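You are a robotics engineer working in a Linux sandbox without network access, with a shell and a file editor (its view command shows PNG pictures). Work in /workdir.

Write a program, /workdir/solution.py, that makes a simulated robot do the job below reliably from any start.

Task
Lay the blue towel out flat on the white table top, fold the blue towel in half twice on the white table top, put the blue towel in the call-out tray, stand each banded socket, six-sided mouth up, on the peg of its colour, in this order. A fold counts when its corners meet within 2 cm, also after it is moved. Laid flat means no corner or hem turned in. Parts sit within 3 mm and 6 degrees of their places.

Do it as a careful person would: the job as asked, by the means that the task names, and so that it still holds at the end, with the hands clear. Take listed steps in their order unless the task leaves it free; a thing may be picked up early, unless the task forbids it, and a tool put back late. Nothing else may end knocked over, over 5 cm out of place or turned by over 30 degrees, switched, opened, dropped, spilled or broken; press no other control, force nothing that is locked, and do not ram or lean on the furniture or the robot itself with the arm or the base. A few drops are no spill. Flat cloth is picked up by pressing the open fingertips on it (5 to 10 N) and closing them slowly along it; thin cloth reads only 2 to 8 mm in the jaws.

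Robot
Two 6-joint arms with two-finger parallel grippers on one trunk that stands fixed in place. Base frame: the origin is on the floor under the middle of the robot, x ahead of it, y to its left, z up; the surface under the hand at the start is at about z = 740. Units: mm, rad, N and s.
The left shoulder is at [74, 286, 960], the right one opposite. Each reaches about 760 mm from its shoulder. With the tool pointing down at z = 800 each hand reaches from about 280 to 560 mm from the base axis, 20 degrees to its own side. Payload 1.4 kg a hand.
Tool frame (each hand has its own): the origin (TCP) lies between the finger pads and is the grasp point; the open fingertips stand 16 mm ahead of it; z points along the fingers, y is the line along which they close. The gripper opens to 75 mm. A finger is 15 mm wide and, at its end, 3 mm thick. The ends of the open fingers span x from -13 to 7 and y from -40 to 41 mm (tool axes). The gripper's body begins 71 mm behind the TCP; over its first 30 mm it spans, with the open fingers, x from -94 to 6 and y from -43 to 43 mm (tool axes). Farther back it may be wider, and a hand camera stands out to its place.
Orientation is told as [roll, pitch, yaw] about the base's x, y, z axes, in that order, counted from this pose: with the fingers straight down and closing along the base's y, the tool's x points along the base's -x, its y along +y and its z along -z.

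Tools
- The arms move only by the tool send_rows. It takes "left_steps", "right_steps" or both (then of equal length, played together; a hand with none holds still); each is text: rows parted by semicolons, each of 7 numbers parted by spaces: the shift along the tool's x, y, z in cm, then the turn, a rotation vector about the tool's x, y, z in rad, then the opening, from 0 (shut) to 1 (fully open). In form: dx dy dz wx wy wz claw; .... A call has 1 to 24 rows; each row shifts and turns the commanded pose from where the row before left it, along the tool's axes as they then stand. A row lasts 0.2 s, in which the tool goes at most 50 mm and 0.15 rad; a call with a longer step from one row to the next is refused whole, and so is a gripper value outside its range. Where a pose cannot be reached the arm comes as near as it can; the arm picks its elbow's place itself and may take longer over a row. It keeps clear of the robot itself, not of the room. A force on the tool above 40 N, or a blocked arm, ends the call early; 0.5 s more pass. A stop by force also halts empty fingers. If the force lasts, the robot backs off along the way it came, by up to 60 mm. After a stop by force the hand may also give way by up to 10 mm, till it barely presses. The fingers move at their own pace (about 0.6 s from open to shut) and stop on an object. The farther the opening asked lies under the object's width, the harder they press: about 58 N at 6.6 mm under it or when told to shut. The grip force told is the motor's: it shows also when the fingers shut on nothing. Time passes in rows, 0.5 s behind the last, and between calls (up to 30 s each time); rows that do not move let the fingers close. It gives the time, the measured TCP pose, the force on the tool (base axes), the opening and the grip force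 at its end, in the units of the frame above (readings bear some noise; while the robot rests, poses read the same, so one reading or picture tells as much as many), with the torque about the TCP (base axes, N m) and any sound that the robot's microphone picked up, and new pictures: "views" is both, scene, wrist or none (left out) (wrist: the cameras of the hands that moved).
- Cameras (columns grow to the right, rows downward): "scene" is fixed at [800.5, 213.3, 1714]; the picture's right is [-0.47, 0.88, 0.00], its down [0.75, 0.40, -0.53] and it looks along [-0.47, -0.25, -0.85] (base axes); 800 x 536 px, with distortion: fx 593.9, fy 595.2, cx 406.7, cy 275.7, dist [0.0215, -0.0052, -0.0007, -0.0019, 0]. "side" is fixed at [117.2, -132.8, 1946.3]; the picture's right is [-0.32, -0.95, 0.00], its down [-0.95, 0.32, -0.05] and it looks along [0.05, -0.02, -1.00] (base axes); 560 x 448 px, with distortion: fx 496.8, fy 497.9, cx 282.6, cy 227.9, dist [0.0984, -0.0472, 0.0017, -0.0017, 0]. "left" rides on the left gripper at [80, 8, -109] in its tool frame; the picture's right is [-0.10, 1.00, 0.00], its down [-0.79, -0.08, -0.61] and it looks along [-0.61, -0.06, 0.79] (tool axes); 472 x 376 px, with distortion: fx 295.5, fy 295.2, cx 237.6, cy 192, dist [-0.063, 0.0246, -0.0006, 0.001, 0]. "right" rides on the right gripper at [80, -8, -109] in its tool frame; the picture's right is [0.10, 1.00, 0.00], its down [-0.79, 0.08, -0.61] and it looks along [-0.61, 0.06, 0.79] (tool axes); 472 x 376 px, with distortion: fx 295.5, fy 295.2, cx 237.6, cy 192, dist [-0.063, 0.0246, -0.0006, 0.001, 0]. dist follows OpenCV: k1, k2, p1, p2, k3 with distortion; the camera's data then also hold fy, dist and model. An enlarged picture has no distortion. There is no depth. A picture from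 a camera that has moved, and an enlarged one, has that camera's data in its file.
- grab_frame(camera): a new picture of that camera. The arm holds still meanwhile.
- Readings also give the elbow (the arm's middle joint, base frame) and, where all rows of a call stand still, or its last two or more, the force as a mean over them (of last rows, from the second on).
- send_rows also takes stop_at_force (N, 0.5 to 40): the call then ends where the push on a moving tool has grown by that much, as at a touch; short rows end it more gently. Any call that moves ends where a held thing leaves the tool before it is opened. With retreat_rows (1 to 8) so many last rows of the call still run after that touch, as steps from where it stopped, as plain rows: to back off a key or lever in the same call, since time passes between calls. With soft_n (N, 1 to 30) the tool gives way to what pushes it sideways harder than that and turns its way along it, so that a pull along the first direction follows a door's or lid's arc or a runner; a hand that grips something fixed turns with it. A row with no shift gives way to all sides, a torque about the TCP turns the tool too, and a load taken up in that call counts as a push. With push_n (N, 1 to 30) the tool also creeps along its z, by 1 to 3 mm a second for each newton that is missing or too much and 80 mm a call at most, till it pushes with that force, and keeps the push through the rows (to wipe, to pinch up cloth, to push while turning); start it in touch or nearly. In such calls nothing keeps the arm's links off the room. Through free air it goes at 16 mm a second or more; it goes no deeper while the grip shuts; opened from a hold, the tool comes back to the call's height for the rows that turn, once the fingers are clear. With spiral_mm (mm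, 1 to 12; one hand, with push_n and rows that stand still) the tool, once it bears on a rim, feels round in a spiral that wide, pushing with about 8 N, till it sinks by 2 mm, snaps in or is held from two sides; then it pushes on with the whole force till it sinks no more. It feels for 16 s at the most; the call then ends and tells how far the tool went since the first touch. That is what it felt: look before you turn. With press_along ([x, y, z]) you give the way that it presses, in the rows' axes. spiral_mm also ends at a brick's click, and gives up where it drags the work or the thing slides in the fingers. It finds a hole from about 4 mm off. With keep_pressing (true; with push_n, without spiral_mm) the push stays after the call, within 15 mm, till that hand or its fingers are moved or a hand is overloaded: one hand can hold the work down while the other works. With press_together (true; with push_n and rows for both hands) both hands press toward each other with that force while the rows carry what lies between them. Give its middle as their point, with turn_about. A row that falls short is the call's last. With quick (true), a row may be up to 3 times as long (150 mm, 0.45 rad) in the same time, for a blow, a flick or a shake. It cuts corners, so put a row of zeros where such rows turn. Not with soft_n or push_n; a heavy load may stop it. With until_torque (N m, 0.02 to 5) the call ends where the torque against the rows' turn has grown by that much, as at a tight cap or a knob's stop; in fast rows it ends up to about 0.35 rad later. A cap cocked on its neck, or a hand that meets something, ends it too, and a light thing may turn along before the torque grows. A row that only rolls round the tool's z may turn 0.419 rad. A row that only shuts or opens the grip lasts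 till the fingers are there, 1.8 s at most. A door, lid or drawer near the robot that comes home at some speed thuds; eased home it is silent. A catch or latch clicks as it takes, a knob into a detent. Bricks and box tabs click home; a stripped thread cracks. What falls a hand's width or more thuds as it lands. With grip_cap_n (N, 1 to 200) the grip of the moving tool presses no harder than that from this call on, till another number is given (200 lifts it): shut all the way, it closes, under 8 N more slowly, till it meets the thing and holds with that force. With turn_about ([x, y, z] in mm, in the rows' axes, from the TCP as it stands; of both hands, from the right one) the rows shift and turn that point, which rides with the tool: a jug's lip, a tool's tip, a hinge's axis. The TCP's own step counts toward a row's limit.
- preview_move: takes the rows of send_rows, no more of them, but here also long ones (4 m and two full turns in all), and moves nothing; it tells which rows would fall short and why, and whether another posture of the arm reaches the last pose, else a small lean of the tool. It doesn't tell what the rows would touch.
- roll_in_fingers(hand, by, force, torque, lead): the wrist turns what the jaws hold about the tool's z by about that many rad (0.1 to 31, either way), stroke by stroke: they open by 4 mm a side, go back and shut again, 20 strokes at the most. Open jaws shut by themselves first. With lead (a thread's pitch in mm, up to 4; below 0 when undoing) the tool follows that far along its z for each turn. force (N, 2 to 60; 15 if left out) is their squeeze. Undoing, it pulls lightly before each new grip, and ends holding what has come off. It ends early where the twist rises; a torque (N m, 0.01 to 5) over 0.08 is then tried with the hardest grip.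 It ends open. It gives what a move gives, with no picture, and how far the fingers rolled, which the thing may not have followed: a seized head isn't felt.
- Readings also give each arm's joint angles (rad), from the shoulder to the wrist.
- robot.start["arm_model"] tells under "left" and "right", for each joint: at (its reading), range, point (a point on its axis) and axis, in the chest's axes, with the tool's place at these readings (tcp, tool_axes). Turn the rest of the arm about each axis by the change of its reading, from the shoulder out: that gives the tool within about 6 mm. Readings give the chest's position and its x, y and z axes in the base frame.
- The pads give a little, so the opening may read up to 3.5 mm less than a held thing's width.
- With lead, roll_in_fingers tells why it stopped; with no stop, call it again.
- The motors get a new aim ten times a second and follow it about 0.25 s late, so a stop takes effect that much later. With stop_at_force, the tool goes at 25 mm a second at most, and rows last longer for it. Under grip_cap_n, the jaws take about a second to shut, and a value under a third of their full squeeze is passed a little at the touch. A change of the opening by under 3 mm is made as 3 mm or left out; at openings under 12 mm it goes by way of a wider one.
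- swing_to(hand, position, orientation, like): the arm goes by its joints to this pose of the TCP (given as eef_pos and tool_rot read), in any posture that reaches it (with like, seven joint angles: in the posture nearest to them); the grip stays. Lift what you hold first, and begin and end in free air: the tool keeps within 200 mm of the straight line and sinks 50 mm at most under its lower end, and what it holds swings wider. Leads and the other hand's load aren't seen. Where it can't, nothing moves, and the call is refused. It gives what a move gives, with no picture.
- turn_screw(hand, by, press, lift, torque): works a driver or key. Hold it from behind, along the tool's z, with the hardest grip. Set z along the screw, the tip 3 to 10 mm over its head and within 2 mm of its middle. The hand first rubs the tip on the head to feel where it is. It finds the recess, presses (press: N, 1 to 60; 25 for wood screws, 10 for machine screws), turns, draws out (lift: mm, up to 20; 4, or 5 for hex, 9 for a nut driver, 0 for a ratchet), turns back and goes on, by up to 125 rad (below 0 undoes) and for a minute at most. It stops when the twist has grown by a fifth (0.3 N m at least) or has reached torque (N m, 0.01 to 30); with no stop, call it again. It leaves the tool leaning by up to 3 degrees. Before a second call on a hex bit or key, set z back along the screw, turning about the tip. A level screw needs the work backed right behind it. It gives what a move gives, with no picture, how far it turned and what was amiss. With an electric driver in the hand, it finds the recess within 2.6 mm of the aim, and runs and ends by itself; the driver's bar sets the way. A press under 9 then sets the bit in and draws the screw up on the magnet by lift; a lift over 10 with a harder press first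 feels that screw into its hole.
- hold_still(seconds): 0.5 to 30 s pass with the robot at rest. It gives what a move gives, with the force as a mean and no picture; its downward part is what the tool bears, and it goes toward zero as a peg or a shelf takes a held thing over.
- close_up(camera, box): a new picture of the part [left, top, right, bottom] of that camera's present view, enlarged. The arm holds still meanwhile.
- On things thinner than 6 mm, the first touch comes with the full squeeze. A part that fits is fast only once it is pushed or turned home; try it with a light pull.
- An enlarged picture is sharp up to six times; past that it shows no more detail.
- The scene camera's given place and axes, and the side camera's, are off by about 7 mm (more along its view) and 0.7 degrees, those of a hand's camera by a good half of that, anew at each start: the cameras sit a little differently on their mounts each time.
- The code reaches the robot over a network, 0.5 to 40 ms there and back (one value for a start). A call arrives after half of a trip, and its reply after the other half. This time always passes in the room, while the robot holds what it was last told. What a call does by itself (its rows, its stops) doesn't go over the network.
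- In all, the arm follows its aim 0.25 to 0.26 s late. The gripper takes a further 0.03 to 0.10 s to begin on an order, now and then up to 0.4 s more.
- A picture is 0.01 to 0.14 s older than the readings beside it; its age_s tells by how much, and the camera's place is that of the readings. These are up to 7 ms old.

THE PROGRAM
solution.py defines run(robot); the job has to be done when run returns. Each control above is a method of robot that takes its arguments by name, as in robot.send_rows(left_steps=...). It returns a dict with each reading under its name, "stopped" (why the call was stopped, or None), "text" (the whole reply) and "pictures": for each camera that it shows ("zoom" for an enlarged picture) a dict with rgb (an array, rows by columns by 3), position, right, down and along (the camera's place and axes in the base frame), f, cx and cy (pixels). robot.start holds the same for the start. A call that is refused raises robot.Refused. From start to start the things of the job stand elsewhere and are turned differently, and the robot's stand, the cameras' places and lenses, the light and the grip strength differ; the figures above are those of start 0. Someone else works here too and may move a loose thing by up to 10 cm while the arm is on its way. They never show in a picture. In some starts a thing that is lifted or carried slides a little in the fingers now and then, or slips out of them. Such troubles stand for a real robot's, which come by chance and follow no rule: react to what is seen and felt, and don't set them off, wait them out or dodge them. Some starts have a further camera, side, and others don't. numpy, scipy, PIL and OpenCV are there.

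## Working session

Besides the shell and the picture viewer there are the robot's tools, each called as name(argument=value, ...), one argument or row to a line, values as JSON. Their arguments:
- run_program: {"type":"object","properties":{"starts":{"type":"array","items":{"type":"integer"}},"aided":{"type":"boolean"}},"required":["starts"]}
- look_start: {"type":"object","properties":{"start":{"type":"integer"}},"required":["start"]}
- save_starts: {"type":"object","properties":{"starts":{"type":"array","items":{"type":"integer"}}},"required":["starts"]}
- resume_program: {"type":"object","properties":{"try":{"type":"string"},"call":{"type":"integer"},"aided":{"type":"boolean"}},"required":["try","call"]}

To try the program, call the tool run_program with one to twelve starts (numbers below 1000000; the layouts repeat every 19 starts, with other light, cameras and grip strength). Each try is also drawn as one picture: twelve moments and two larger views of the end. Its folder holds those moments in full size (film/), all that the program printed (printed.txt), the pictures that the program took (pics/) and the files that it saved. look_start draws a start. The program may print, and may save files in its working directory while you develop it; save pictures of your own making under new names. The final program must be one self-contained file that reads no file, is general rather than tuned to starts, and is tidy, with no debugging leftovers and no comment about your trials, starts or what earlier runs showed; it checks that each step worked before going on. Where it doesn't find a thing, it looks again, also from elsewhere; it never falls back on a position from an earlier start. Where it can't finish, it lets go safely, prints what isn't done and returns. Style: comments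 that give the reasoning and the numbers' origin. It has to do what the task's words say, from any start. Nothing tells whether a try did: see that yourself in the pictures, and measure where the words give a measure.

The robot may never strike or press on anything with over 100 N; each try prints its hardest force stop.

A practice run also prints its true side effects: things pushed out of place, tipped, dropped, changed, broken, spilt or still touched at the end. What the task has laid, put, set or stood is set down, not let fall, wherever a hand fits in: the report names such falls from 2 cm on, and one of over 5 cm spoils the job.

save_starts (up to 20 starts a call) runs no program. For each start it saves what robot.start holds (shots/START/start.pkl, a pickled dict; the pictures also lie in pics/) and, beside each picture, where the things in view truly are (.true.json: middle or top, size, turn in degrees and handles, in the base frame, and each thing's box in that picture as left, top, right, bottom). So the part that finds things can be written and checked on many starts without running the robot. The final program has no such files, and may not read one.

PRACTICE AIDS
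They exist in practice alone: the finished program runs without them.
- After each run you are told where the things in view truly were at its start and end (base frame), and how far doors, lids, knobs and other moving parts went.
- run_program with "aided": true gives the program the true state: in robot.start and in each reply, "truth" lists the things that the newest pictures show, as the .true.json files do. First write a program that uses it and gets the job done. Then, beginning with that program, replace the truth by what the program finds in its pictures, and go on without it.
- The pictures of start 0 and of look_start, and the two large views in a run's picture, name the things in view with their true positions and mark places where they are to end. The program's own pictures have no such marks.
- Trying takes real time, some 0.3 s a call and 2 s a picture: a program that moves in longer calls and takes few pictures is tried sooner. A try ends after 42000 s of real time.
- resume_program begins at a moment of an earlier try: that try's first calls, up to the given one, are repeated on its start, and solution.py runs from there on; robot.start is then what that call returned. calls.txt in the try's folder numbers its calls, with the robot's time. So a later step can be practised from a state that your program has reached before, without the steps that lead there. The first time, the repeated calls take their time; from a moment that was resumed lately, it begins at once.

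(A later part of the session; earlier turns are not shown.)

```bash
cd /workdir; cat src/50_outline.py src/60_towel.py
```

```text
# ----------------------------------------------------------------------------------------------
# The towel's outline on the table
# ----------------------------------------------------------------------------------------------

TOWEL_LONG, TOWEL_SHORT = 432.0, 294.0  # measured on the flat towel
TOWEL_DIAGONAL = np.hypot(TOWEL_LONG, TOWEL_SHORT)
TOWEL_AREA = TOWEL_LONG * TOWEL_SHORT
CLOTH_Z = TABLE_Z + 2.0


def balanced(view, blur):
    """The picture's logarithm, without the colour cast that its grey parts show."""
    light = np.log(cv2.GaussianBlur(view.rgb.astype(np.float32), (0, 0), blur) + 6)
    cast = light - light[..., 2:]
    grey = (np.abs(cast) < [0.35, 0.2, 1]).all(-1) & (light[..., 1] > np.log(50))
    return light - np.median(cast[grey], 0) if grey.any() else light


def blueness(view):
    """About 0.5 on the towel, 0.25 in its sheen and 0 on the table."""
    r, g, b = np.moveaxis(balanced(view, 0.7), -1, 0)
    return np.minimum(0.55 * (b - r), 1.2 * (b - g))


class Corner:
    """A point that juts out of the outline. `trust` tells how much it looks like a true corner."""

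    def __init__(self, point, sides, trust):
        self.point, self.sides, self.trust = point, sides, trust


class Outline:
    """The blue patch nearest to a place, as one view shows it on the table."""

    def __init__(self, view, near, half, tray, least_area=8000.0):
        self.view = view
        self.plan = Plan(at_height(near, CLOTH_Z), half, 1.0)
        points = self.plan.points()
        values = view.sample(points, blueness(view))
        blue = cv2.morphologyEx(np.uint8((np.nan_to_num(values) > 0.17) & ~tray(points)), cv2.MORPH_OPEN, np.ones((3, 3), np.uint8))
        patches = [c[:, 0] for c in cv2.findContours(blue, cv2.RETR_EXTERNAL, cv2.CHAIN_APPROX_NONE)[0]
                   if cv2.contourArea(c) > least_area]
        self.found = bool(patches)
        if not self.found:
            return
        patch = min(patches, key=lambda c: dist(self.plan.place(c), near).min())
        self.mask = cv2.fillPoly(np.zeros_like(blue), [patch], 1)
        self.depths = cv2.distanceTransform(np.pad(self.mask, 1), cv2.DIST_L2, 5)[1:-1, 1:-1]
        self.area = float(self.mask.sum())
        rim = self.plan.place(patch)
        length = np.r_[0, np.cumsum(dist(rim, np.roll(rim, -1, 0)))]
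        closed = np.vstack([rim, rim[:1]])
        self.rim = np.stack([np.interp(np.arange(0, length[-1], 1.05), length, c) for c in closed.T], 1)  # about 1 mm apart
        self.middle = self.plan.place(np.argwhere(self.mask).mean(0)[::-1])

    def depth(self, points):
        """How far inside the outline the points lie."""
        cells = self.plan.cells(points)
        return ndimage.map_coordinates(self.depths, [cells[..., 1], cells[..., 0]], order=1)

    def extreme(self, direction):
        return self.rim[(self.rim @ direction).argmax()]

    def corners(self):
        """A true corner is a sharp right angle between straight hems; the end of a fold seldom is."""
        rim = ndimage.gaussian_filter1d(self.rim, 1.0, axis=0, mode='wrap')
        before, after = np.roll(rim, 22, 0) - rim, np.roll(rim, -22, 0) - rim
        angle = np.arccos(np.clip((before * after).sum(1) / np.linalg.norm(before, axis=1) / np.linalg.norm(after, axis=1), -1, 1))
        tips = np.flatnonzero((angle == ndimage.minimum_filter1d(angle, 35, mode='wrap')) & (angle < 2.5)
                              & (self.depth(rim + (before + after) / 3) > 0.5))
        corners = []
        for tip in tips:
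            lines = [rim[(tip + way * np.arange(5, 36)) % len(rim)] for way in (-1, 1)]
            sides = [unit(line[-8:].mean(0) - line[:8].mean(0)) for line in lines]
            bow = sum(np.cross(line - line.mean(0), side)[:, 2].std() for line, side in zip(lines, sides))
            along = np.linalg.lstsq(np.stack([sides[0], -sides[1]], 1), lines[1].mean(0) - lines[0].mean(0), rcond=None)[0]
            apex = lines[0].mean(0) + along[0] * sides[0]
            blunt = dist(apex, self.rim).min()
            skew = np.degrees(np.arcsin(np.clip(sides[0] @ sides[1], -1, 1)))
            trust = 1 / (1 + (skew / 14) ** 2 + (bow / 1.5) ** 2 + (blunt / 4) ** 2)
            corners.append(Corner(apex if blunt < 4 else rim[tip], sides, trust))
        return corners

    def hem_evidence(self, corner, held):
        """The share of the way from a corner to a held one along which a hem can be followed.

        A hem shows as the outline, or as a thin dark line where it lies on cloth; under cloth it does not show.
        """
        way = unit(at_height(held - corner, 0))
        along, across = np.arange(0, dist(held, corner) - 110), np.arange(-60.0, 61)  # the grip crumples the rest
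        points = corner + along[:, None, None] * way + across[:, None] * np.cross(UP, way)
        light = np.log(10 + np.nan_to_num(self.view.sample(points))[..., 2])
        line = ndimage.gaussian_filter(light, (2.5, 1.5), order=(0, 2))
        depth = self.depth(points)
        grain = np.median(np.abs(line[depth > 5])) + 1e-6 if (depth > 5).any() else 1.0
        shown = np.where(depth > 5, np.clip(line / grain / 3 - 0.7, 0, 1), depth > 0)
        best = np.where(np.abs(across) < 8, 0.0, -np.inf)
        for row in shown[:len(shown) // 4 * 4].reshape(-1, 4, len(across)).mean(1):  # the path may veer by 2 mm in 4
            best = row + ndimage.grey_dilation(best, structure=-0.12 * np.abs(np.arange(-2, 3)))
        return best.max() / (len(along) // 4)

    def rectangle(self, along):
        """Where the hems of a four-sided outline meet. The first side runs nearest to `along`, and the
        third corner lies to the left of it."""
        box = at_height(cv2.boxPoints(cv2.minAreaRect(self.rim[:, :2].astype(np.float32))), CLOTH_Z)
        if np.cross(box[1] - box[0], box[2] - box[1])[2] < 0:
            box = box[::-1]
        box = np.roll(box, -np.argmax([unit(b - a) @ along for a, b in zip(box, np.roll(box, -1, 0))]), 0)
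        corners = []
        for k, corner in enumerate(box):
            ways = unit(box[k - 1] - corner), unit(box[(k + 1) % 4] - corner)
            u, v = ((self.rim - corner) @ way for way in ways)
            hems = u[(v > 20) & (v < 75) & (u < v)], v[(u > 20) & (u < 75) & (v < u)]
            corners.append(corner + sum(way * (np.median(hem) if len(hem) else 0) for way, hem in zip(ways, hems)))
        return np.array(corners)

    def pinch_spot(self, near, R, opening, inset, free):
        """The spot nearest to a point where both fingertips stand `inset` inside the cloth, or None."""
        spots = Plan(at_height(near, CLOTH_Z), 100, 2.0).points().reshape(-1, 3)
        half = R[:, 1] * (opening + 3) / 2  # a fingertip is 3 mm thick and 15 wide
        wide = np.cross(R[:, 1], UP) * 7.5
        spots = spots[np.minimum.reduce([self.depth(spots + k * half + j * wide) for k in (-1, 0, 1) for j in (-1, 1)]) >= inset]
        behind = -R[:, 2] * 35 / -R[2, 2]  # where the fingers pass the height of a socket
        spots = spots[np.all([free(spots + k * half + j * behind) for k in (-1, 1) for j in (0, 1)], 0)]
        return spots[dist(spots, near).argmin()] if len(spots) else None

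    def as_seen(self, spot, view, clear):
        """Where a hand's camera shows a spot of this outline, or None if the towel has been moved."""
        rim = ndimage.gaussian_filter1d(self.rim, 3.0, axis=0, mode='wrap')
        normals = np.cross(np.roll(rim, -4, 0) - np.roll(rim, 4, 0), UP)[::4]
        rim, normals = rim[::4], normals / np.linalg.norm(normals, axis=1, keepdims=True)
        normals *= np.sign(np.mean(self.depth(rim - 4 * normals) - self.depth(rim + 4 * normals)))
        across = np.arange(-20, 20.1, 0.5)
        lines = rim[:, None] + normals[:, None] * across[:, None]
        shown = clear(lines).all(1) & (dist(rim, view.p) < 2 * (view.p[2] - CLOTH_Z))  # flatter sights are too unsure
        if shown.sum() < 20:
            return None
        rim, normals = rim[shown], normals[shown]
        profiles = np.nan_to_num(view.sample(lines[shown], blueness(view)))
        offset, fall = peak_of(-ndimage.gaussian_filter1d(profiles, 2.0, order=1, axis=1), across)
        found, nadir = rim + normals * offset[:, None], at_height(view.p, CLOTH_Z)
        spread = np.array([8.0, 8.0, 0.02, 0.025])  # shift, turn, and scale from an error in the camera's height

        def misfit(x):
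            placed = spot + (rim - spot) @ rot([0, 0, x[2]]).T + [x[0], x[1], 0]
            return np.r_[((nadir + (placed - nadir) * (1 + x[3]) - found) * normals).sum(1) * (fall > 0.01) / 2, x / spread]

        fit = least_squares(misfit, np.zeros(4), loss='soft_l1', x_scale=spread)
        agree = (np.abs(fit.fun[:-4]) < 2) & (fall > 0.01)
        print('as_seen', fmt(fit.x, 3), len(agree), '%.2f' % agree.mean())
        return spot + [fit.x[0], fit.x[1], 0] if agree.mean() > 0.6 else None


def lowest_point(views, held, clear_of_fingers):
    """The lowest point of the cloth that hangs from `held`, carved from a hand camera's views, or None.

    A single view gives no depth; the cloth is then taken to hang straight under the hand.
    """
    cell = 3.0
    points = Plan(at_height(held, 0), 135, cell).points() + np.arange(held[2] - 545, held[2] - 110, cell)[:, None, None, None] * UP
    cloth, seen = np.ones(points.shape[:-1], bool), 0
    for view in views:
        # The tip is often pale with sheen. So is a window, but not in the same place from all sides.
        blue = view.sample(points, cv2.dilate(np.float32(blueness(view) > 0.11), np.ones((5, 5), np.uint8)))
        clear = clear_of_fingers(view, points)
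        cloth &= ~clear | (blue > 0.5)
        seen = seen + clear
    if len(views) == 1:
        cloth &= np.abs((points - held) @ unit(at_height(held - views[0].p, 0))) < 6
    parts, count = ndimage.label(cloth & (seen >= min(len(views), 3)), np.ones((3, 3, 3)))
    if not count:
        return None
    sizes = np.bincount(parts.ravel())
    towel = points[(parts > 0) & (sizes[parts] > 0.1 * sizes[1:].max())]
    bottom = towel[:, 2].min()
    tip = towel[towel[:, 2].argmin()]
    return at_height(towel[(towel[:, 2] < bottom + 20) & (dist(towel, tip) < 25)].mean(0), bottom + cell)


# ----------------------------------------------------------------------------------------------
# Taking hold of the towel and letting it go
# ----------------------------------------------------------------------------------------------

PINCH_OPENING = 48.0  # the towel is stiff: between fingers much closer than 40 mm it does not buckle up
PINCH_FORCE = 7.0     # the task asks for 5 to 10 N
WIPE_FORCE = 2.5      # enough to draw the whole towel along
INSET = 9.0           # of the fingertips from the outline
HELD = INSET + 1.5 + PINCH_OPENING  # from the hem to where the cloth leaves the inner finger
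SET_DOWN = 8.0        # height of the fingers' ends over the cloth's bed when they let go
SLOW = 60.0           # mm/s near things: the arm stops 0.25 s late, and at this pace stays well under 100 N
ARM_GAP = 60.0
LONGEST_HANG = 500.0  # held this high near a corner, the towel clears the tray and the sockets


class Cloth:
    def __init__(self, shop):
        self.shop, self.rig, self.lane = shop, shop.rig, shop.lane
        self.middle = shop.lane.place(TOWEL_SHORT / 2, 100)

    def survey(self, park=True):
        """The towel's outlines in the fixed cameras, the one seen most from above first."""
        rig, shop = self.rig, self.shop
        if park:
            rig.park()
        for half in (340, 520):
            square = [self.middle + (x, y, 0) for x in (-half, half) for y in (-half, half)]
            views = [rig.look_at(name, square) for name in rig.fixed]
            outlines = [o for o in (Outline(view, self.middle, half + 100, shop.rail.covers) for view in views) if o.found]
            whole = [o for o in outlines if self.in_full_view(o)]
            if whole or not park:
                break
        outlines = sorted(whole or outlines, key=lambda o: -unit(o.view.p - o.middle)[2])
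        if not outlines:
            raise GiveUp('the towel was not found')
        self.middle = outlines[0].middle
        return outlines

    def in_full_view(self, outline):
        arms = np.vstack([self.rig.body(hand, *self.rig.pose(hand)) for hand in HANDS])
        view, rim = outline.view, outline.rim[::10]
        sights = (rim - view.p) / np.linalg.norm(rim - view.p, axis=1, keepdims=True)
        return view.shows(rim, 3).all() and np.linalg.norm(np.cross(sights[:, None], arms - view.p), axis=-1).min() > 40

    def holds(self, hand):
        return self.rig.jaws[hand] == 0 and self.rig.opening(hand) > 0.7  # empty jaws read 0, cloth 1.3 mm or more

    def plan_pinch(self, outline, hand, corner, yaw):
        """Cost, spot and tool axes of the best pinch at a corner, or None if it is out of reach.

        The ridge should run along `yaw`, where the cloth will be pulled taut; it then leaves no pleat.
        """
        rig, best = self.rig, None
        for turn in (0, 0.25, -0.25, 0.5, -0.5, 0.8, -0.8, 1.2, -1.2, 1.57):
            for flip in (0, np.pi):
                cost = 40 * abs(turn) + 8 * flip
                spot = outline.pinch_spot(corner, aim(yaw + turn), PINCH_OPENING, INSET, self.shop.free_for_fingers)
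                if spot is None or (best and cost + dist(spot, corner) >= best[0]):
                    continue
                lean = rig.least_lean(hand, [spot, spot + 40 * UP], yaw + turn + flip)
                if lean is None:
                    continue
                R = aim(yaw + turn + flip, lean)
                cost += dist(spot, corner) + 25 * abs(lean)
                if (best is None or cost < best[0]) and min(rig.arm_gap({hand: (spot + up * UP, R)}) for up in (0, 65, 130)) > ARM_GAP:
                    best = cost, spot, R
        return best

    def hover(self, hand, spot, R, height):
        """Brings the open hand over a spot. Returns its camera's view, or None if it did not get there."""
        rig = self.rig
        rig.jaws[hand] = FULL_OPENING
        over = rig.within_reach(hand, at_height(spot, TABLE_Z) + height * R[:, 2] / R[2, 2], R)
        rig.move({hand: rig.way_to(hand, *over)}, speed=240, rest=1)
        return rig.look(hand) if rig.reached(hand, over[0]) else None

    def aim_at_corner(self, hand, corner, spot, R, opening, inset):
        """The hand's own camera settles the last millimetres. None if the towel no longer lies as it was seen."""
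        view = self.hover(hand, spot, R, 65)
        near = view and Outline(view, spot, 130, self.shop.rail.covers, least_area=1200)
        exact = near.pinch_spot(corner, R, opening, inset, self.shop.free_for_fingers) if near and near.found else None
        if exact is None or dist(exact, spot) > max(30, 0.65 * opening):
            return None
        return self.rig.within_reach(hand, at_height(exact, self.shop.bed(exact)), R, margin=0.02)

    def pinch_corners(self, grips):
        """Takes the cloth at corners: {hand: (corner, spot, axes)}. Where layers lie on each other, it takes a wider and firmer pinch."""
        for opening, inset, force in ((PINCH_OPENING, INSET, PINCH_FORCE), (56.0, 14.0, 10.0), (72.0, 12.0, 15.0)):
            poses = {}
            for hand in [hand for hand in grips if not self.holds(hand)]:
                poses[hand] = self.aim_at_corner(hand, *grips[hand], opening, inset)
                if poses[hand] is None:
                    return False
            if not poses or self.close_on(poses, opening, force):
                return True
        return False

    def aim_at(self, outline, poses, height):
        """Corrects poses on the flat or folded towel by the hands' cameras, which see its hems from `height`.
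        None if the towel no longer lies as it was seen."""
        exact = {}
        for hand, (spot, R) in poses.items():
            view = self.hover(hand, spot, R, height / R[2, 2] ** 2)  # a leaning camera sees the table only far ahead
            spot = view and outline.as_seen(spot, view, lambda points: self.rig.clear_of_fingers(hand, view, points))
            if spot is None:
                return None
            exact[hand] = at_height(spot, TABLE_Z), R
        return exact

    def pressing(self, hands, force):
        down = unit(sum(self.rig.axes(hand).T @ -UP for hand in hands))
        return dict(push_n=force, press_along=down.tolist())

    def slide_jaws(self, hands, opening, force, motion=lambda a, b: np.zeros(6)):
        """Opens or shuts fingertips that press on the cloth, 6 mm a row. `motion` gives the hand's shift
        and turn in the base's axes while the opening goes from a to b."""
        rig = self.rig
        rig.jaws.update({hand: opening for hand in hands})
        for _ in range(5):  # a ridge that buckles between the fingers can pass for a loss and end the call
            now = max(rig.opening(hand) for hand in hands)
            openings = np.r_[np.linspace(now, opening, int(abs(opening - now) / 6) + 2), opening, opening]
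            rows = {hand: [] for hand in hands}
            for hand in hands:
                R = rig.axes(hand)
                for a, b in zip(openings, openings[1:]):
                    shift, turn = np.split(motion(a, b), 2)
                    rows[hand].append(np.r_[R.T @ shift / 10, R.T @ turn, b / FULL_OPENING])
                    R = rot(turn) @ R
            if 'left the tool' not in (rig.send(rows, **self.pressing(hands, force))['stopped'] or ''):
                break

    def touch_down(self, poses, opening, force, thick=2.0):
        rig, hands = self.rig, list(poses)
        rig.jaws.update({hand: opening for hand in hands})
        for height, speed in ((45, 150), (thick + 12, SLOW), (thick + 5, SLOW)):  # each step makes good what the last one fell short of
            goals = {hand: [(spot + height * UP, R)] for hand, (spot, R) in poses.items()}
            if rig.move(goals, speed=speed)['stopped'] or not all(rig.reached(hand, goals[hand][0][0]) for hand in hands):
                return False
        for hand in hands:
            rig.set_jaws(hand, [opening] * 8, **self.pressing([hand], force))
        return True

    def close_on(self, poses, opening=PINCH_OPENING, force=PINCH_FORCE, thick=2.0, **motion):
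        if not self.touch_down(poses, opening, force, thick):
            return False
        rig = self.rig
        self.slide_jaws(list(poses), 0, force, **motion)
        return self.carry({hand: [(at_height(rig.tip(hand), spot[2] + 25 + thick), rig.axes(hand) if motion else R)]
                           for hand, (spot, R) in poses.items()}, speed=100)

    def carry(self, paths, **options):
        """Moves hands that hold cloth. Tells whether they got there and all still hold it."""
        for _ in range(6):
            stopped = self.rig.move(paths, **options)['stopped']
            if not (stopped and 'left the tool' in stopped and all(map(self.holds, paths))):
                break
            # A ridge that settles in the jaws can pass for a loss and end the call; go on from there.
            passed = min(np.linalg.norm([pose[0] - self.rig.tip(hand) for pose in path], axis=1).argmin() for hand, path in paths.items())
            paths = {hand: path[passed:] for hand, path in paths.items()}
        return not stopped and all(map(self.holds, paths))

    def let_go(self, hands, along=np.zeros(3)):
        """Opens the fingers. Moving by half the opening meanwhile keeps the trailing finger at rest."""
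        rig = self.rig
        rig.jaws.update({hand: PINCH_OPENING for hand in hands})
        rig.shift(hands, along * PINCH_OPENING / 2, speed=SLOW, rest=2)
        rig.shift(hands, UP * 50, speed=120)

    def back_off(self, hand):
        """Opens the fingers and draws them out of the cloth the way they point."""
        self.rig.set_jaws(hand, [30] * 2)
        self.rig.shift(hand, -90 * self.rig.axes(hand)[:, 2], speed=120)

    def wipe(self, steps):
        """Both hands press lightly on the near corners and draw them toward the robot and apart.

        A step is (toward, apart, opening). Pressing harder, the fingertips would stick to the table.
        """
        rig, lane = self.rig, self.lane
        rig.jaws.update({hand: steps[-1][2] for hand in HANDS})
        rig.send({hand: [np.r_[rig.axes(hand).T @ (way * apart * lane.side - near * lane.out) / 10, 0, 0, 0, gap / FULL_OPENING]
                         for near, apart, gap in steps] for hand, way in zip(HANDS, (-1, 1))}, **self.pressing(HANDS, WIPE_FORCE))
        rig.move({hand: [(rig.tip(hand) + by, rig.axes(hand)) for by in (20 * UP, 60 * UP + 20 * lane.out)] for hand in HANDS}, speed=120)

    def put_down(self):
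        """Draws whatever is still held onto the lane in a line, so that nothing falls and no heap forms."""
        rig, lane = self.rig, self.lane
        if all(map(self.holds, HANDS)) and np.linalg.norm(rig.tip('left') - rig.tip('right')) < 220:  # too close to move side by side
            self.back_off('left')
        hands = [hand for hand in HANDS if self.holds(hand)]
        rig.park([hand for hand in HANDS if hand not in hands])
        paths = {}
        for hand in hands:
            tip, way = rig.tip(hand), []
            if tip[2] > TABLE_Z + 60 or lane.gap(tip) > 30:
                side = np.clip((tip - lane.origin) @ lane.side, 15, TOWEL_LONG)
                first, last = (side, side) if len(hands) == 2 else (60, 400) if hand == 'right' else (120, 15)
                high = max(tip[2] - TABLE_Z, 220) if lane.gap(tip) < 30 else max(tip[2] - TABLE_Z, LONGEST_HANG)
                way = [at_height(tip, TABLE_Z + high), lane.place(240, first, high), lane.place(240, first, min(high, 380))]
                tip = lane.place(60, last)
            paths[hand] = rig.carry_poses(hand, way + [at_height(tip, CLOTH_Z + 2 * SET_DOWN)], yaw_of(rig.axes(hand)))
        if hands:
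            self.carry(paths, speed=150)
            self.let_go(hands)
            self.middle = lane.place(TOWEL_SHORT / 2, TOWEL_LONG / 2)

    def hem_poses(self, span, way, left_way=None):
        """Poses that lead the hem between the hands along (out, up) over the lane; the left end may lag."""
        rig, lane, inset = self.rig, self.lane, 15.0
        line = rig.tip('right') - rig.tip('left')
        turn = wrap(heading(lane.side) - heading(line)) if dist(line, [0, 0]) > 150 else 0.0
        left_way = left_way or way
        sides = np.sqrt(span ** 2 - (np.subtract(way, left_way) ** 2).sum(1))
        return {'left': rig.carry_poses('left', [lane.place(out, inset, up) for out, up in left_way], heading(lane.side)),
                'right': rig.carry_poses('right', [lane.place(out, inset + side, up) for (out, up), side in zip(way, sides)],
                                         yaw_of(rig.axes('right')) + turn)}
```

```bash
cd /workdir; cat src/62_lay.py src/45_table.py src/80_job.py dev/debug.py
```

```text
# ----------------------------------------------------------------------------------------------
# Laying the towel out flat
# ----------------------------------------------------------------------------------------------

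BITE = 18.0      # how far over its tip a hanging corner is taken
TIP_Z = 1030.0   # just over the shoulders, where level fingers reach freely
HANG_Z = 1500.0  # from here the longest hang ends at TIP_Z
GRIP_INSET = 19.0  # from a side hem to the middle of the pinch
LONGEST_HEM_SPAN = TOWEL_LONG - 2 * 14  # hands that stand farther apart hold a diagonal
DROP = TOWEL_SHORT - HELD  # how far the towel hangs under a pinched long hem


class Laying(Cloth):
    """Hangs the towel from a long hem and draws it onto the table, till it lies flat.

    What hung lowest comes to lie cleanly. So the towel is first drawn outward, which leaves
    clean corners on the near side, and then by those toward the robot.
    """

    def __init__(self, shop):
        super().__init__(shop)
        self.known_corner = None
        self.random = np.random.default_rng(0)  # varies the choice of corner, so that a failure is not repeated

    def lay_out(self, anew):
        """Returns the flat towel's outline. With `anew`, it is not left as it lies even if that is flat."""
        lane, tries, last = self.lane, 0, None
        while not self.shop.out_of_time():
            outlines = self.survey()
            outline = outlines[0]
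            near_good, far_good = self.good_hems(outline)
            if near_good and far_good and not anew:
                return outline
            anew = False
            ends = [outline.extreme(-lane.out + way * lane.side) for way in (-1, 1)]
            if last == 'inward' and far_good and outline.area > 0.86 * TOWEL_AREA:
                self.smooth_near_hem(outline, ends)
                last = 'wiped'
                continue
            open_enough = outline.area > 0.55 * TOWEL_AREA and dist(*ends) > 0.72 * TOWEL_LONG
            grips = [self.plan_pinch(outline, hand, end, heading(ends[1] - ends[0])) for hand, end in zip(HANDS, ends)] \
                if open_enough and tries < 3 else [None]
            if all(grips):
                corners = self.likely_corners(outlines)
                sharp = all(any(dist(c.point, end) < 12 and c.trust > 0.2 for c in corners) for end in ends)
                print('near hem', fmt(ends), '%.0f' % dist(*ends), last, sharp)
                span = self.pinch_corners({hand: (end, *grip[1:]) for hand, end, grip in zip(HANDS, ends, grips)}) \
                    and self.hang(DROP + 70, taut=abs(dist(*ends) - TOWEL_LONG) < 8)
                whole_hem = span and abs(span + 2 * GRIP_INSET - TOWEL_LONG) < 25
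                tries += 0.5 if whole_hem else 1
                last = 'inward' if whole_hem and (last == 'outward' or last == 'wiped' and sharp and far_good) else 'outward'
            else:
                tries, last = 0, 'outward'
                span = self.take_any_corner(outlines) and self.take_lowest_corner() and self.take_long_hem()
            print('LAY', last, span)
            if not (span and (self.lay_inward(span) if last == 'inward' else self.lay_outward(span))):
                last = None
                self.put_down()
        raise GiveUp('the towel would not lie flat')

    def good_hems(self, outline):
        """Whether the near part and the far hem lie flat. A hem turned in makes a side short,
        a corner turned in leaves it blunt."""
        box = outline.rectangle(self.lane.side)
        short_by = np.array([TOWEL_LONG, TOWEL_SHORT] * 2) - dist(box, np.roll(box, -1, 0))
        blunt = dist(box[:, None], outline.rim).min(1)
        print('flat? short by %s area %.3f blunt %s' % (fmt(short_by), outline.area / TOWEL_AREA, fmt(blunt)))
        return (outline.area > 0.975 * TOWEL_AREA and np.abs(short_by).max() < 9 and blunt[:2].max() < 8,
                abs(short_by[2]) < 11 and blunt[2:].max() < 8)

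    def smooth_near_hem(self, outline, ends):
        """Wipes out what the pinches have left of their ridges. Near the chest, the fingers tilt to stay clear of it."""
        rig, lane, poses = self.rig, self.lane, {}
        room = np.clip(min(self.shop.edge.depth(ends).min() - 10, ((ends - lane.origin) @ lane.out).min() + 12), 0, 35)
        for hand, end in zip(HANDS, ends):
            spot = outline.pinch_spot(end, aim(heading(lane.side)), 0, INSET, self.shop.free_for_fingers)
            if spot is None:
                return
            axes = [trailing(aim(heading(lane.side), lean), lane.out, tilt) for lean in np.arange(0, 0.85, 0.1) for tilt in (0, 0.2, 0.4, 0.6)]
            R = next((R for R in axes if all(rig.room(hand, spot - step * lane.out, R) > 0.06 for step in (0, room))), None)
            poses[hand] = None if R is None else self.aim_at_corner(hand, end, spot, R, 0, INSET - 2)
            if poses[hand] is None:
                return
        if self.touch_down(poses, 0.0, WIPE_FORCE):
            self.wipe([(room / 8, 2.5, 0)] * 8)

    def likely_corners(self, outlines):
        """The first outline's corners. One that lies on the table is in the same place in all views."""
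        corners = outlines[0].corners()
        for other in outlines[1:]:
            seconds = other.corners()
            for corner in corners:
                same = [c.trust for c in seconds if dist(c.point, corner.point) < 12]
                corner.trust = (corner.trust + max(same, default=0.0)) / 2
        return corners

    def take_any_corner(self, outlines):
        """The right hand pinches what looks most like a corner; the nearer it is, the longer the towel hangs.

        What it cannot reach, the left hand takes, so as to put it down in the lane.
        """
        outline, corners = outlines[0], self.likely_corners(outlines)
        for hand in ('right', 'left'):
            choices = []
            for corner in corners:
                grip = self.plan_pinch(outline, hand, corner.point, heading(corner.point - outline.middle) + np.pi / 2)
                if grip:
                    known = self.known_corner is not None and dist(corner.point, self.known_corner) < 45
                    worth = corner.trust + known + dist(corner.point, outline.middle) / 300 - grip[0] / 200 + self.random.uniform(0, 0.2)
                    choices.append((worth, corner.point, *grip[1:]))
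            if choices:
                self.known_corner = None
                return self.pinch_corners({hand: max(choices, key=lambda choice: choice[0])[1:]}) and hand == 'right'
        return False

    def hanging_place(self):
        """A spot over the lane that is far enough from both shoulders for level fingers."""
        spots = np.array([self.lane.place(out, side) for out in range(100, 300, 20) for side in range(0, 400, 20)])
        cost = (np.abs(dist(spots, SHOULDER['left']) - 590) + 2 * np.maximum(320 - dist(spots, SHOULDER['right']), 0)
                + 2 * np.maximum(dist(spots, SHOULDER['right']) - 400, 0) + np.maximum(150 - self.shop.gap(spots), 0))
        return spots[cost.argmin()]

    def take_lowest_corner(self):
        """Wherever the towel hangs from, its lowest point is a corner. The left hand takes that in the air."""
        rig, place = self.rig, self.hanging_place()
        yaw = heading(place - SHOULDER['right'])
        clear = 200 if self.lane.gap(rig.tip('right')) < 30 else LONGEST_HANG
        if not self.carry({'right': [rig.within_reach('right', at_height(rig.tip('right'), TABLE_Z + clear), rig.axes('right')),
                                     (at_height(place, max(1200, TABLE_Z + clear)), aim(yaw, 1.1)), (at_height(place, HANG_Z), aim(yaw, 1.95))]}, speed=200):
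            return False
        yaw = heading(place - SHOULDER['left'])
        lowest = at_height(place, TIP_Z)
        for _ in range(4):
            rig.jaws['left'] = FULL_OPENING
            held, views = rig.tip('right'), []
            for turn, back in ((0, 220), (-0.6, 190), (0.5, 190), (0, 90)):
                lean = 1.5 if back > 100 else 1.6 + max(lowest[2] - 1020, 0) / 550
                R = aim(yaw + (-0.1 if turn > 0 else turn), lean)  # facing it from the right, the wrist would meet the post
                rig.move({'left': rig.way_to('left', lowest - back * aim(yaw + turn, lean)[:, 2], R)}, speed=240, rest=1)
                views.append(rig.look('left'))
                if turn >= 0:
                    lowest = lowest_point(views, held, lambda view, points: rig.clear_of_fingers('left', view, points))
                if lowest is None or not self.holds('right'):
                    return False
                if lowest[2] > TIP_Z + 90 and held[2] > HANG_Z - 30:  # a short hang is lowered to the left hand
                    self.carry({'right': [(held - min(lowest[2] - TIP_Z, 200) * UP, rig.axes('right'))]}, speed=150)
                    lowest = at_height(place, TIP_Z)
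                    break
            else:
                print('lowest', fmt(lowest)); true_corners()
                rig.go('left', lowest + BITE * UP + 26 * R[:, 2], R, speed=100, rest=1)
                rig.set_jaws('left', [50, 25, 0, 0, 0])
                if self.holds('left'):
                    return True
                rig.jaws['left'] = FULL_OPENING
                rig.shift('left', -130 * R[:, 2])
        return False

    def take_long_hem(self):
        """The left hand keeps its corner while the right one moves to the other end of its long hem.

        Held by a diagonal, the towel lies down as two triangles. The long hem must be the upper
        one's, since what lies on a hem stays draped over it when it is lifted; laying the towel
        outward instead puts the other triangle on top. Returns the hands' span.
        """
        rig, lane = self.rig, self.lane
        span = self.hang(DROP + 100)
        for _ in range(3):
            # Under a diagonal the side corners hang 170 to 250 mm deep.
            if not (span and self.carry(self.hem_poses(span, [(lane.depth, 290), (lane.depth, 255), (lane.depth - 150, 170), (60, 30), (40, 20)]), speed=130)):
                return None
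            self.middle = lane.place(TOWEL_SHORT / 2, span / 2)
            outline, corner = self.free_hem_end(rig.tip('right'), 0.8)
            if corner is None and span > LONGEST_HEM_SPAN:
                if not (self.carry(self.hem_poses(span, [(60, 200), (15, 290)]), speed=170)
                        and self.carry(self.hem_poses(span, [(15, 255), (170, 165), (300, 30), (320, 20)],
                                                      [(15, 255), (110, 190), (150, 110), (150, 100)]), speed=130)):
                    return None
                released = rig.tip('right')
                self.let_go(['right'])
                rig.park(['right'])
                outline, corner = self.free_hem_end(released, 0.5)
            else:
                self.let_go(['right'])
            grip = corner is not None and self.plan_pinch(outline, 'right', corner, heading(corner - rig.tip('left')))
            if not (grip and self.pinch_corners({'right': (corner, *grip[1:])})):
                break
            span = self.hang(DROP + 130)
            if not span or span < LONGEST_HEM_SPAN:
                return span
        else:
            return None
        # The kept corner is a true one. Hung from that next time, the towel comes down by a diagonal.
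        if self.carry({'left': rig.carry_poses('left', [lane.place(70, 0, 2 * SET_DOWN)], heading(lane.side))}, speed=100):
            self.known_corner = rig.tip('left')
            self.let_go(['left'])
        return None

    def free_hem_end(self, other, evidence):
        """An outline and a corner in it, away from the `other` one, from which a long hem runs uncovered to the left hand."""
        held = self.rig.tip('left')
        outlines = self.survey(park=False)
        choices = [(outline.hem_evidence(corner.point, held), corner.trust, outline, corner.point)
                   for outline in outlines for corner in outline.corners()
                   if 0.75 < np.linalg.norm(corner.point - held) / TOWEL_LONG < 1.03 and dist(corner.point, other) > 150]
        print('hem ends', ' '.join('%s %.2f %.2f' % (fmt(c[3]), c[0], c[1]) for c in choices))
        choices = [choice for choice in choices if choice[0] > evidence]
        return max(choices, key=lambda choice: choice[0] + choice[1] / 2)[2:] if choices else (None, None)

    def hang(self, up, taut=False):
        """Lifts the towel between the hands and pulls it taut. Returns their span, or None if it slipped."""
        rig = self.rig
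        span = np.linalg.norm(rig.tip('right') - rig.tip('left')) - (0 if taut else 10)
        ends = self.hem_poses(span, [(150, up)])
        rise = max(TABLE_Z + 190 - min(rig.tip(hand)[2] for hand in HANDS), 0)
        if not self.carry({hand: [rig.within_reach(hand, rig.tip(hand) + rise * UP, rig.axes(hand))] + ends[hand] for hand in HANDS}, speed=170):
            return None
        if not all(rig.reached(hand, ends[hand][0][0]) for hand in HANDS) and not self.carry(ends):
            return None
        span = span if taut else self.stretch()
        print('span', span); rig.look('scene'); true_corners()
        return span

    def stretch(self):
        """The right hand creeps away till the cloth is taut. The push is told beyond the joints'
        friction, which would set off a stop by force at once."""
        rig, span = self.rig, 0.0
        while all(map(self.holds, HANDS)):
            line = rig.tip('right') - rig.tip('left')
            if np.linalg.norm(line) < span + 12 or np.linalg.norm(line) > TOWEL_DIAGONAL:
                return np.linalg.norm(line) - 12  # this much the pull has stretched it
            span = np.linalg.norm(line)
            rig.set_jaws('right', [0] * 12, push_n=4.0, press_along=(rig.axes('right').T @ unit(line)).tolist())
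        return None

    def lay_outward(self, span):
        """The lower hem meets the table on a gentle slope, which turns it backward wherever it hangs
        between 170 and 260 mm deep. How the held hem lands does not matter."""
        last = min(self.lane.depth - 40, 290)
        if not self.carry(self.hem_poses(span, [(10, 310), (10, 265), (145, 170), (last, 75), (last - 70, 20)]), speed=130):
            return False
        self.let_go(HANDS)
        self.middle = self.lane.place(TOWEL_SHORT / 2, span / 2)
        return True

    def lay_inward(self, span):
        """Draws the towel toward the robot. The hem hangs over the pinch's ridge like a flap; sinking
        a little backward at the end turns it forward, under the leading fingertips."""
        first = self.lane.depth
        last = max(first - 290, 90)  # the near hem ends 90 mm nearer than this
        touch = first - last - 190  # the rest of the way lays the hanging length down
        way = [(first, DROP + 40), (first, DROP + 18), (first - touch, DROP - 30), (last + 40, 62), (last, 50)]
< truncated lines 255-318 >
...0, 1] - y) / side[:, 1:2], 0, TOWEL_DIAGONAL)
        fits = one_side & (beside > 45) & (edge.depth(corners).min(0) > 30) & (passing[:, 0] > CHEST[1, 0])
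        # Held up, the towel may meet the table as far out as the tray and the left arm's 725 mm allow.
        runs = np.arange(TOWEL_SHORT, LONGEST_RUN, 5)[:, None, None]
        depths = TOWEL_SHORT + 5 * np.cumprod((rail.tray_gap(origin + runs * out) > 25)
                                              & (dist(origin + runs * out + 15 * side, SHOULDER['left']) < 725), 0).sum(0)
        # The near corners are pinched, which takes 100 mm more of the reach than letting go does.
        strain = np.max([dist(near_left, SHOULDER['left']) + 100, dist(far_left, SHOULDER['left']),
                         dist(near_right, SHOULDER['right']) + 60, dist(far_right, SHOULDER['right']), dist(far_left, SHOULDER['right'])], 0)
        cost = np.maximum(strain, 560) + 0.1 * strain - depths + 60 * np.abs(yaw[:, 0]) + 1e4 * ~fits
        for socket in sockets:  # one that stands in the way has to be moved first
            cost = cost + 8 * (self.gap_of(socket - origin, out, side) < SOCKET_BERTH)
        best = cost.argmin()
        if not fits[best]:
            raise GiveUp('there is no room on the table to lay the towel out')
        self.origin, self.out, self.side, self.depth = origin[best], out[best], side[best], depths[best]

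    @staticmethod
    def gap_of(offset, out, side):
        u, v = (offset * out).sum(-1), (offset * side).sum(-1)
        return np.hypot(u - np.clip(u, 0, TOWEL_SHORT), v - np.clip(v, 0, TOWEL_DIAGONAL))

    def gap(self, points):
        return self.gap_of(points - self.origin, self.out, self.side)

    def place(self, out, side, height=0.0):
        return self.origin + out * self.out + side * self.side + height * UP




# ----------------------------------------------------------------------------------------------
# The job
# ----------------------------------------------------------------------------------------------

TIME_LIMIT = 3000.0


class Shop:
    """What is known of the workplace: the tray, the table's edge, the sockets and the towel's lane."""

    def __init__(self, rig, calibration):
        self.rig, self.rail = rig, calibration.rail
        self.edge = TableEdge(self.rail, [fitted for name, _, fitted, _ in calibration.sightings if name in HANDS]
                              + [self.rail.seen_from(view) for view in rig.fixed.values()])
        self.sockets = {}
        self.lane = None
        self.bay_filling = 0.0
        rig.ground = self.ground

    def gap(self, points, but=None):
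        """Distance on the table to the tray or the nearest socket's side."""
        gaps = [self.rail.tray_gap(points)] + [dist(points, place) - 14 for k, place in self.sockets.items() if k != but]
        return np.min(gaps, 0)

    def ground(self, points):
        """Height of what stands near the points."""
        heights = [np.where(self.rail.tray_gap(points) < 25, RAIL_Z + PEG_HEIGHT - 1, TABLE_Z)]
        heights += [np.where(dist(points, place) < 39, place[2] + HALF_LENGTH + 1, TABLE_Z) for place in self.sockets.values()]
        return np.max(heights, 0)

    def out_of_time(self):
        return self.rig.reply['clock'] > TIME_LIMIT

    def follow_tray(self):
        """Checks in the fixed cameras whether the tray has been moved, and notes its new place if so."""
        rail, fits = self.rail, []
        for name in self.rig.fixed:
            view = self.rig.look_at(name, rail.place([(x, y, 0) for x in (-140, 120) for y in (-260, 260)]))
            score, found = search_rail(view, rail.origin, 120, rail.yaw + np.radians(np.arange(-30, 31, 3)))
            fit, shift, turn = Sight(view, found.origin).fit_rail(found, found.origin, 200)
            print('tray', name, '%.2f %.2f' % (score, fit), fmt(found.origin + shift - rail.origin, 1), '%.3f' % (found.yaw + turn - rail.yaw))
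            if score > 0.2 and fit > 0.2:
                fits.append((fit, Rail(*(found.origin + shift)[:2], found.yaw + turn)))
        if fits and all(dist(found.place(PEGS), rail.place(PEGS)).max() > 6 for _, found in fits):
            self.rail = max(fits, key=lambda fit: fit[0])[1]

    def into_bay(self):
        """The bay's long axis, pointing away from the lane."""
        return self.rail.R[:, 1] * np.sign(self.rail.R[:, 1] @ (self.rail.origin - self.lane.place(0, TOWEL_LONG / 2)))

    def free_for_fingers(self, points):
        in_bay = (np.abs(self.rail.local(points) - BAY_CENTRE)[..., :2] < BAY_HALF - 15).all(-1)
        return in_bay | (self.gap(points) > 20) & (self.edge.depth(points) > 8) & (chest_gap(at_height(points, 800)) > 10)

    def is_open_table(self, points):
        """Within the lane's length and in front of the table's middle, clear of its edge and of the chest."""
        side = (points - self.lane.origin) @ self.lane.side
        return (side < TOWEL_DIAGONAL + 30) & (self.edge.depth(points) > 15) & (self.edge.depth(points) < 620) & (points[..., 0] > CHEST[1, 0] + 5)

    def bed(self, points):
        """Height of what a thing at the points rests on: the table, the rail, or the bay's floor and what is in it."""
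        on_rail = self.rail.local(points)[..., 0] < BAY_CENTRE[0] - BAY_HALF[0]
        return np.where(self.rail.tray_gap(points) > 0, TABLE_Z, np.where(on_rail, RAIL_Z, TABLE_Z + 4 + self.bay_filling))


def clear_lane(shop, sockets):
    """Chooses the towel's lane, and moves aside the sockets that the towel would sweep over."""
    sockets.survey(range(9))
    shop.lane = lane = Lane(shop.rail, shop.edge, shop.sockets.values())
    corners = [lane.place(out, side) for out in (0, lane.depth - 30) for side in (0, TOWEL_DIAGONAL)]
    corners.append(shop.rail.place(BAY_CENTRE) - BAY_HALF[1] * shop.into_bay())
    swept = cv2.convexHull(np.float32(np.vstack([Cloth(shop).survey()[0].rim, corners])[:, :2]))
    sockets.clear(lambda place, margin: -cv2.pointPolygonTest(swept, (float(place[0]), float(place[1])), True) < SOCKET_BERTH + margin)


def let_go_safely(rig):
    """Lowers whatever is still held till it rests, and takes the hands away."""
    for hand in HANDS:
        if rig.jaws[hand] == 0 and rig.opening(hand) > 0.7:
            rig.go(hand, at_height(rig.tip(hand), min(rig.tip(hand)[2], CARRY_Z + HALF_LENGTH)), speed=100)
            rig.set_jaws(hand, [0] * 20, push_n=2.0, press_along=(rig.axes(hand).T @ -UP).tolist())
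            rig.set_jaws(hand, [PINCH_OPENING] * 3)
    rig.park()


def run(robot):
    rig = Rig(robot)
    undone = 'the towel is not folded in the tray, and the sockets are not on their pegs'
    try:
        calibration = Calibration(rig)
        calibration.run()
        shop = Shop(rig, calibration)
        sockets = Sockets(shop)
        clear_lane(shop, sockets)
        Towel(shop).fold_into_tray()
        undone, shop.bay_filling = 'not all sockets are on their pegs', 10.0
        missing = sockets.stand_all()
        print('Not done: no socket stands on the peg for ' + ', '.join(missing) if missing else 'The job is done.')
    except (GiveUp, robot.Refused) as reason:
        print('Not done: %s (%s).' % (undone, reason))
    let_go_safely(rig)


# ---- dev only ----
import time, pickle
np.set_printoptions(suppress=True, linewidth=200)
def fmt(a, n=0):
    a = np.round(np.asarray(a, float), n)
    return str((a.astype(int) if n == 0 else a).tolist()).replace(' ', '')
import builtins
_log = open('log.txt', 'w') if __name__ != 'offline' else None
def print(*a, loud=False, **k):
    builtins.print(*a, file=_log, flush=True, **k)
    if loud: builtins.print(*a, **k)
class Dbg:
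    cal = None
    truth = {}; n = 0; verbose = True; views = []; t0 = time.time(); rig = None
_call = Rig.call
def _dcall(self, control, **a):
    t = time.time(); r = _call(self, control, **a); Dbg.n += 1; Dbg.rig = self
    for th in r.get('truth') or []:
        Dbg.truth[th['name'] + ('_bay' if th['name'] == 'call-out tray' and 'top' in th else '')] = th
    if control == 'send_rows' and (Dbg.verbose or r['stopped']):
        hs = [h for h in HANDS if h + '_steps' in a]
        print('  #%d t%.0f' % (Dbg.n, r['clock']), 'r%d' % (a[hs[0] + '_steps'].count(';') + 1), ' | '.join('%s %s F%s o%.1f g%.0f' % (h[0], fmt(self.tip(h)), fmt(r[h + '_force']), r[h + '_opening'], r[h + '_gripper_force']) for h in hs), (r['stopped'] or '')[:110])
    return r
Rig.call = _dcall
def _keep(f):
    def g(self, name, *a):
        v = f(self, name, *a)
        Dbg.views.append(dict(n=Dbg.n, name=name, p=v.p, R=v.R, pic={k: x for k, x in v.picture.items() if k != 'rgb'}, poses={h: self.pose(h) for h in HANDS}, truth=dict(Dbg.truth), corners=true_corners(False) if Dbg.cal and Dbg.cal.rail and 'call-out tray_bay' in Dbg.truth else None, opening={h: self.opening(h) for h in HANDS}))
        v.n = Dbg.n; cv2.imwrite('v%03d_%s.png' % (Dbg.n, name), v.rgb[..., ::-1])
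        pickle.dump(Dbg.views, open('views.pkl', 'wb'))
        return v
    return g
Rig.look = _keep(Rig.look); Rig.look_at = _keep(Rig.look_at)
def true_corners(show=True):
    t = Dbg.truth.get('blue towel')
    if t is None: return None
    c = mine(t['own_corners'])
    if show: print('     towel', fmt(c), t['lies_open'], 'top', t['top_z'], 'apart', fmt(sorted(np.linalg.norm(c[i] - c[j]) for i in range(4) for j in range(i)), 0)[1:-1].split(',')[1::4])
    return c
def mine(p):
    T = Dbg.truth['call-out tray_bay']; Q = rot([0, 0, np.radians(T['yaw'] + 90)])
    return Dbg.cal.rail.place((np.asarray(p, float) - T['top']) @ Q + BAY_CENTRE)
_ci = Calibration.__init__
def _dci(self, rig):
    _ci(self, rig); Dbg.cal = self
    for th in rig.robot.start.get('truth') or []:
        Dbg.truth[th['name'] + ('_bay' if th['name'] == 'call-out tray' and 'top' in th else '')] = th
Calibration.__init__ = _dci
def save_state(rig, cal, **more):
    pickle.dump(dict(arms={h: (a.error, a.mount) for h, a in rig.arms.items()}, fixed={n: (v.picture, v.p, v.R) for n, v in rig.fixed.items()},
        lenses={n: v.picture for n, v in rig.lenses.items()}, rail=(*cal.rail.origin[:2], cal.rail.yaw), truth=Dbg.truth, **more), open('state.pkl', 'wb'))
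def load_state(robot, path, n=0):
    s = pickle.load(open(path, 'rb'))
    rig = Rig.__new__(Rig); rig.robot = robot; rig.reply = robot.start; rig.arms = {}; rig.at_rest = False
    for h in HANDS:
        a = Arm.__new__(Arm); a.hand = h; a.error, a.mount = s['arms'][h]; rig.arms[h] = a
    rig.fixed = {n: View(*v) for n, v in s['fixed'].items()}; rig.lenses = {n: View(p) for n, p in s['lenses'].items()}
    if 'left_opening' in robot.start:
        rig.jaws = {h: 0.0 if robot.start[h + '_gripper_force'] > 3 else min(75.0, robot.start[h + '_opening']) for h in HANDS}
    Dbg.truth.update(s.get('truth', {})); cal = Calibration(rig); cal.rail = Rail(*s['rail']); Dbg.n = n; Dbg.rig = rig
    pickle.dump(s, open('state.pkl', 'wb'))
    return rig, cal, s
def restore(robot):
    """Claims the first queued experiment whose moment matches the clock."""
    import glob, os
    for f in sorted(glob.glob('/workdir/tmp/queue/*.pkl')):
        q = pickle.load(open(f, 'rb'))
        t = float(open('/workdir/runs/%s/calls.txt' % q['run']).read().split('\n')[q['call'] - 1].split()[1])
        if abs(t - robot.start['clock']) < 0.11:
            try: os.rename(f, f + '.done')
            except OSError: continue
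            break
    else: raise SystemExit('nothing queued')
    rig, cal, s = load_state(robot, '/workdir/runs/%s/state.pkl' % q['run'], q['call'])
    shop = Shop.__new__(Shop); shop.rig, shop.rail = rig, cal.rail; rig.ground = shop.ground
    shop.edge = TableEdge.__new__(TableEdge); vars(shop.edge).update(s['edge'])
    shop.lane = Lane.__new__(Lane); vars(shop.lane).update(s['lane']); shop.sockets = {COLOURS.index(k) if isinstance(k, str) else k: p for k, p in s['sockets'].items()}; shop.bay_filling = 0.0
    print('EXP', q, loud=True); Q.update(q)
    return rig, shop, q
def true_sockets(): return {COLOURS.index(k.split()[0]): mine(t['centre']) for k, t in Dbg.truth.items() if 'socket' in k}
def check_sockets(s):
    if not Dbg.truth: return
    T = true_sockets()
    print('   err', ' '.join('%s %s t%d' % (COLOURS[k][:3], fmt(s.places[k] - T[k]) if k in s.places else 'MISSING', Dbg.truth[COLOURS[k] + ' banded socket']['tilt']) for k in T if k not in s.places or np.linalg.norm(s.places[k] - T[k]) > 5 or Dbg.truth[COLOURS[k] + ' banded socket']['tilt'] > 5))
def check_one(k, centre):
    if Dbg.truth: print('   true', fmt(true_sockets()[k] - centre, 1), 't%d' % Dbg.truth[COLOURS[k] + ' banded socket']['tilt'], '#%d' % Dbg.n)
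def check_held(k, move):
    if Dbg.truth: print('   would end off by', fmt(true_sockets()[k] + move - Dbg.cal.rail.place(PEGS[k]) - 15 * UP, 1))
_sv = Cloth.survey
def _dsv(self, **k):
    o = _sv(self, **k); print('survey at', Dbg.n, len(o)); true_corners(); return o
Cloth.survey = _dsv
Q = {}
def snap(t, what, bed=None):
    rig = t.rig; c = np.mean([rig.tip(h) for h in HANDS if t.holds(h)] or [t.middle], 0)
    rig.look_at('scene', [at_height(c, z) + (x, y, 0) for x in (-150, 150) for y in (-200, 200) for z in (740, 880)])
    Dbg.bed = bed = bed or getattr(Dbg, 'bed', None); c = true_corners(False)
    if bed is None or c is None: print('SNAP', what, Dbg.n, end=''); return true_corners()
    A = np.array([bed.along, bed.out, UP]); f = lambda p: fmt((p - bed.corner) @ A.T)
    print('SNAP', what, Dbg.n, f(c), ' '.join('%s%s o%.1f' % (h[0], f(rig.tip(h)), rig.opening(h)) for h in HANDS if dist(rig.tip(h), rig.parked(h)[0]) > 40), 'gap %.0f' % rig.arm_gap({}), loud=Q.get('loud', False))
def guarded(f):
    import traceback
    def g(robot):
        try: f(robot)
        except Exception: traceback.print_exc(file=_log); print('CRASH', ' '.join(traceback.format_exc().split('\n')[-5:])[-300:], loud=True)
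    return g
def metrics(what, t):
    c = true_corners(False)
    if c is None: return print('RES %-6s' % what, 't%.0f #%d' % (t.rig.reply['clock'], Dbg.n), loud=True)
    D = np.linalg.norm(c[:, None] - c, axis=-1)
    print('RES %-6s' % what, 't%.0f #%d' % (t.rig.reply['clock'], Dbg.n), 'open', Dbg.truth['blue towel']['lies_open'], 'd01 %.0f d23 %.0f d03 %.0f d12 %.0f d02 %.0f d13 %.0f' % (D[0, 1], D[2, 3], D[0, 3], D[1, 2], D[0, 2], D[1, 3]), loud=True)
    return D
def fold_data(t, state):
    metrics('state%d' % state, t); rig = t.rig
    if state >= 2 and Dbg.truth:
        for name in rig.fixed: rig.look_at(name, [t.middle + (x, y, 0) for x in (-150, 150) for y in (-150, 150)])
        c = true_corners(False)
        if np.ptp(c, axis=0).max() < 60:
            c = c.mean(0); hand = min(HANDS, key=lambda h: dist(c, SHOULDER[h])); yaw = heading(c - SHOULDER[hand])
            rig.move({hand: rig.way_to(hand, *rig.within_reach(hand, c + 90 * UP + 20 * toward(yaw), aim(yaw, 0.3)))}, speed=240, rest=1)
            rig.look_at(hand, c + 60 * BOX); rig.park()
        print('fold data till', Dbg.n)
```

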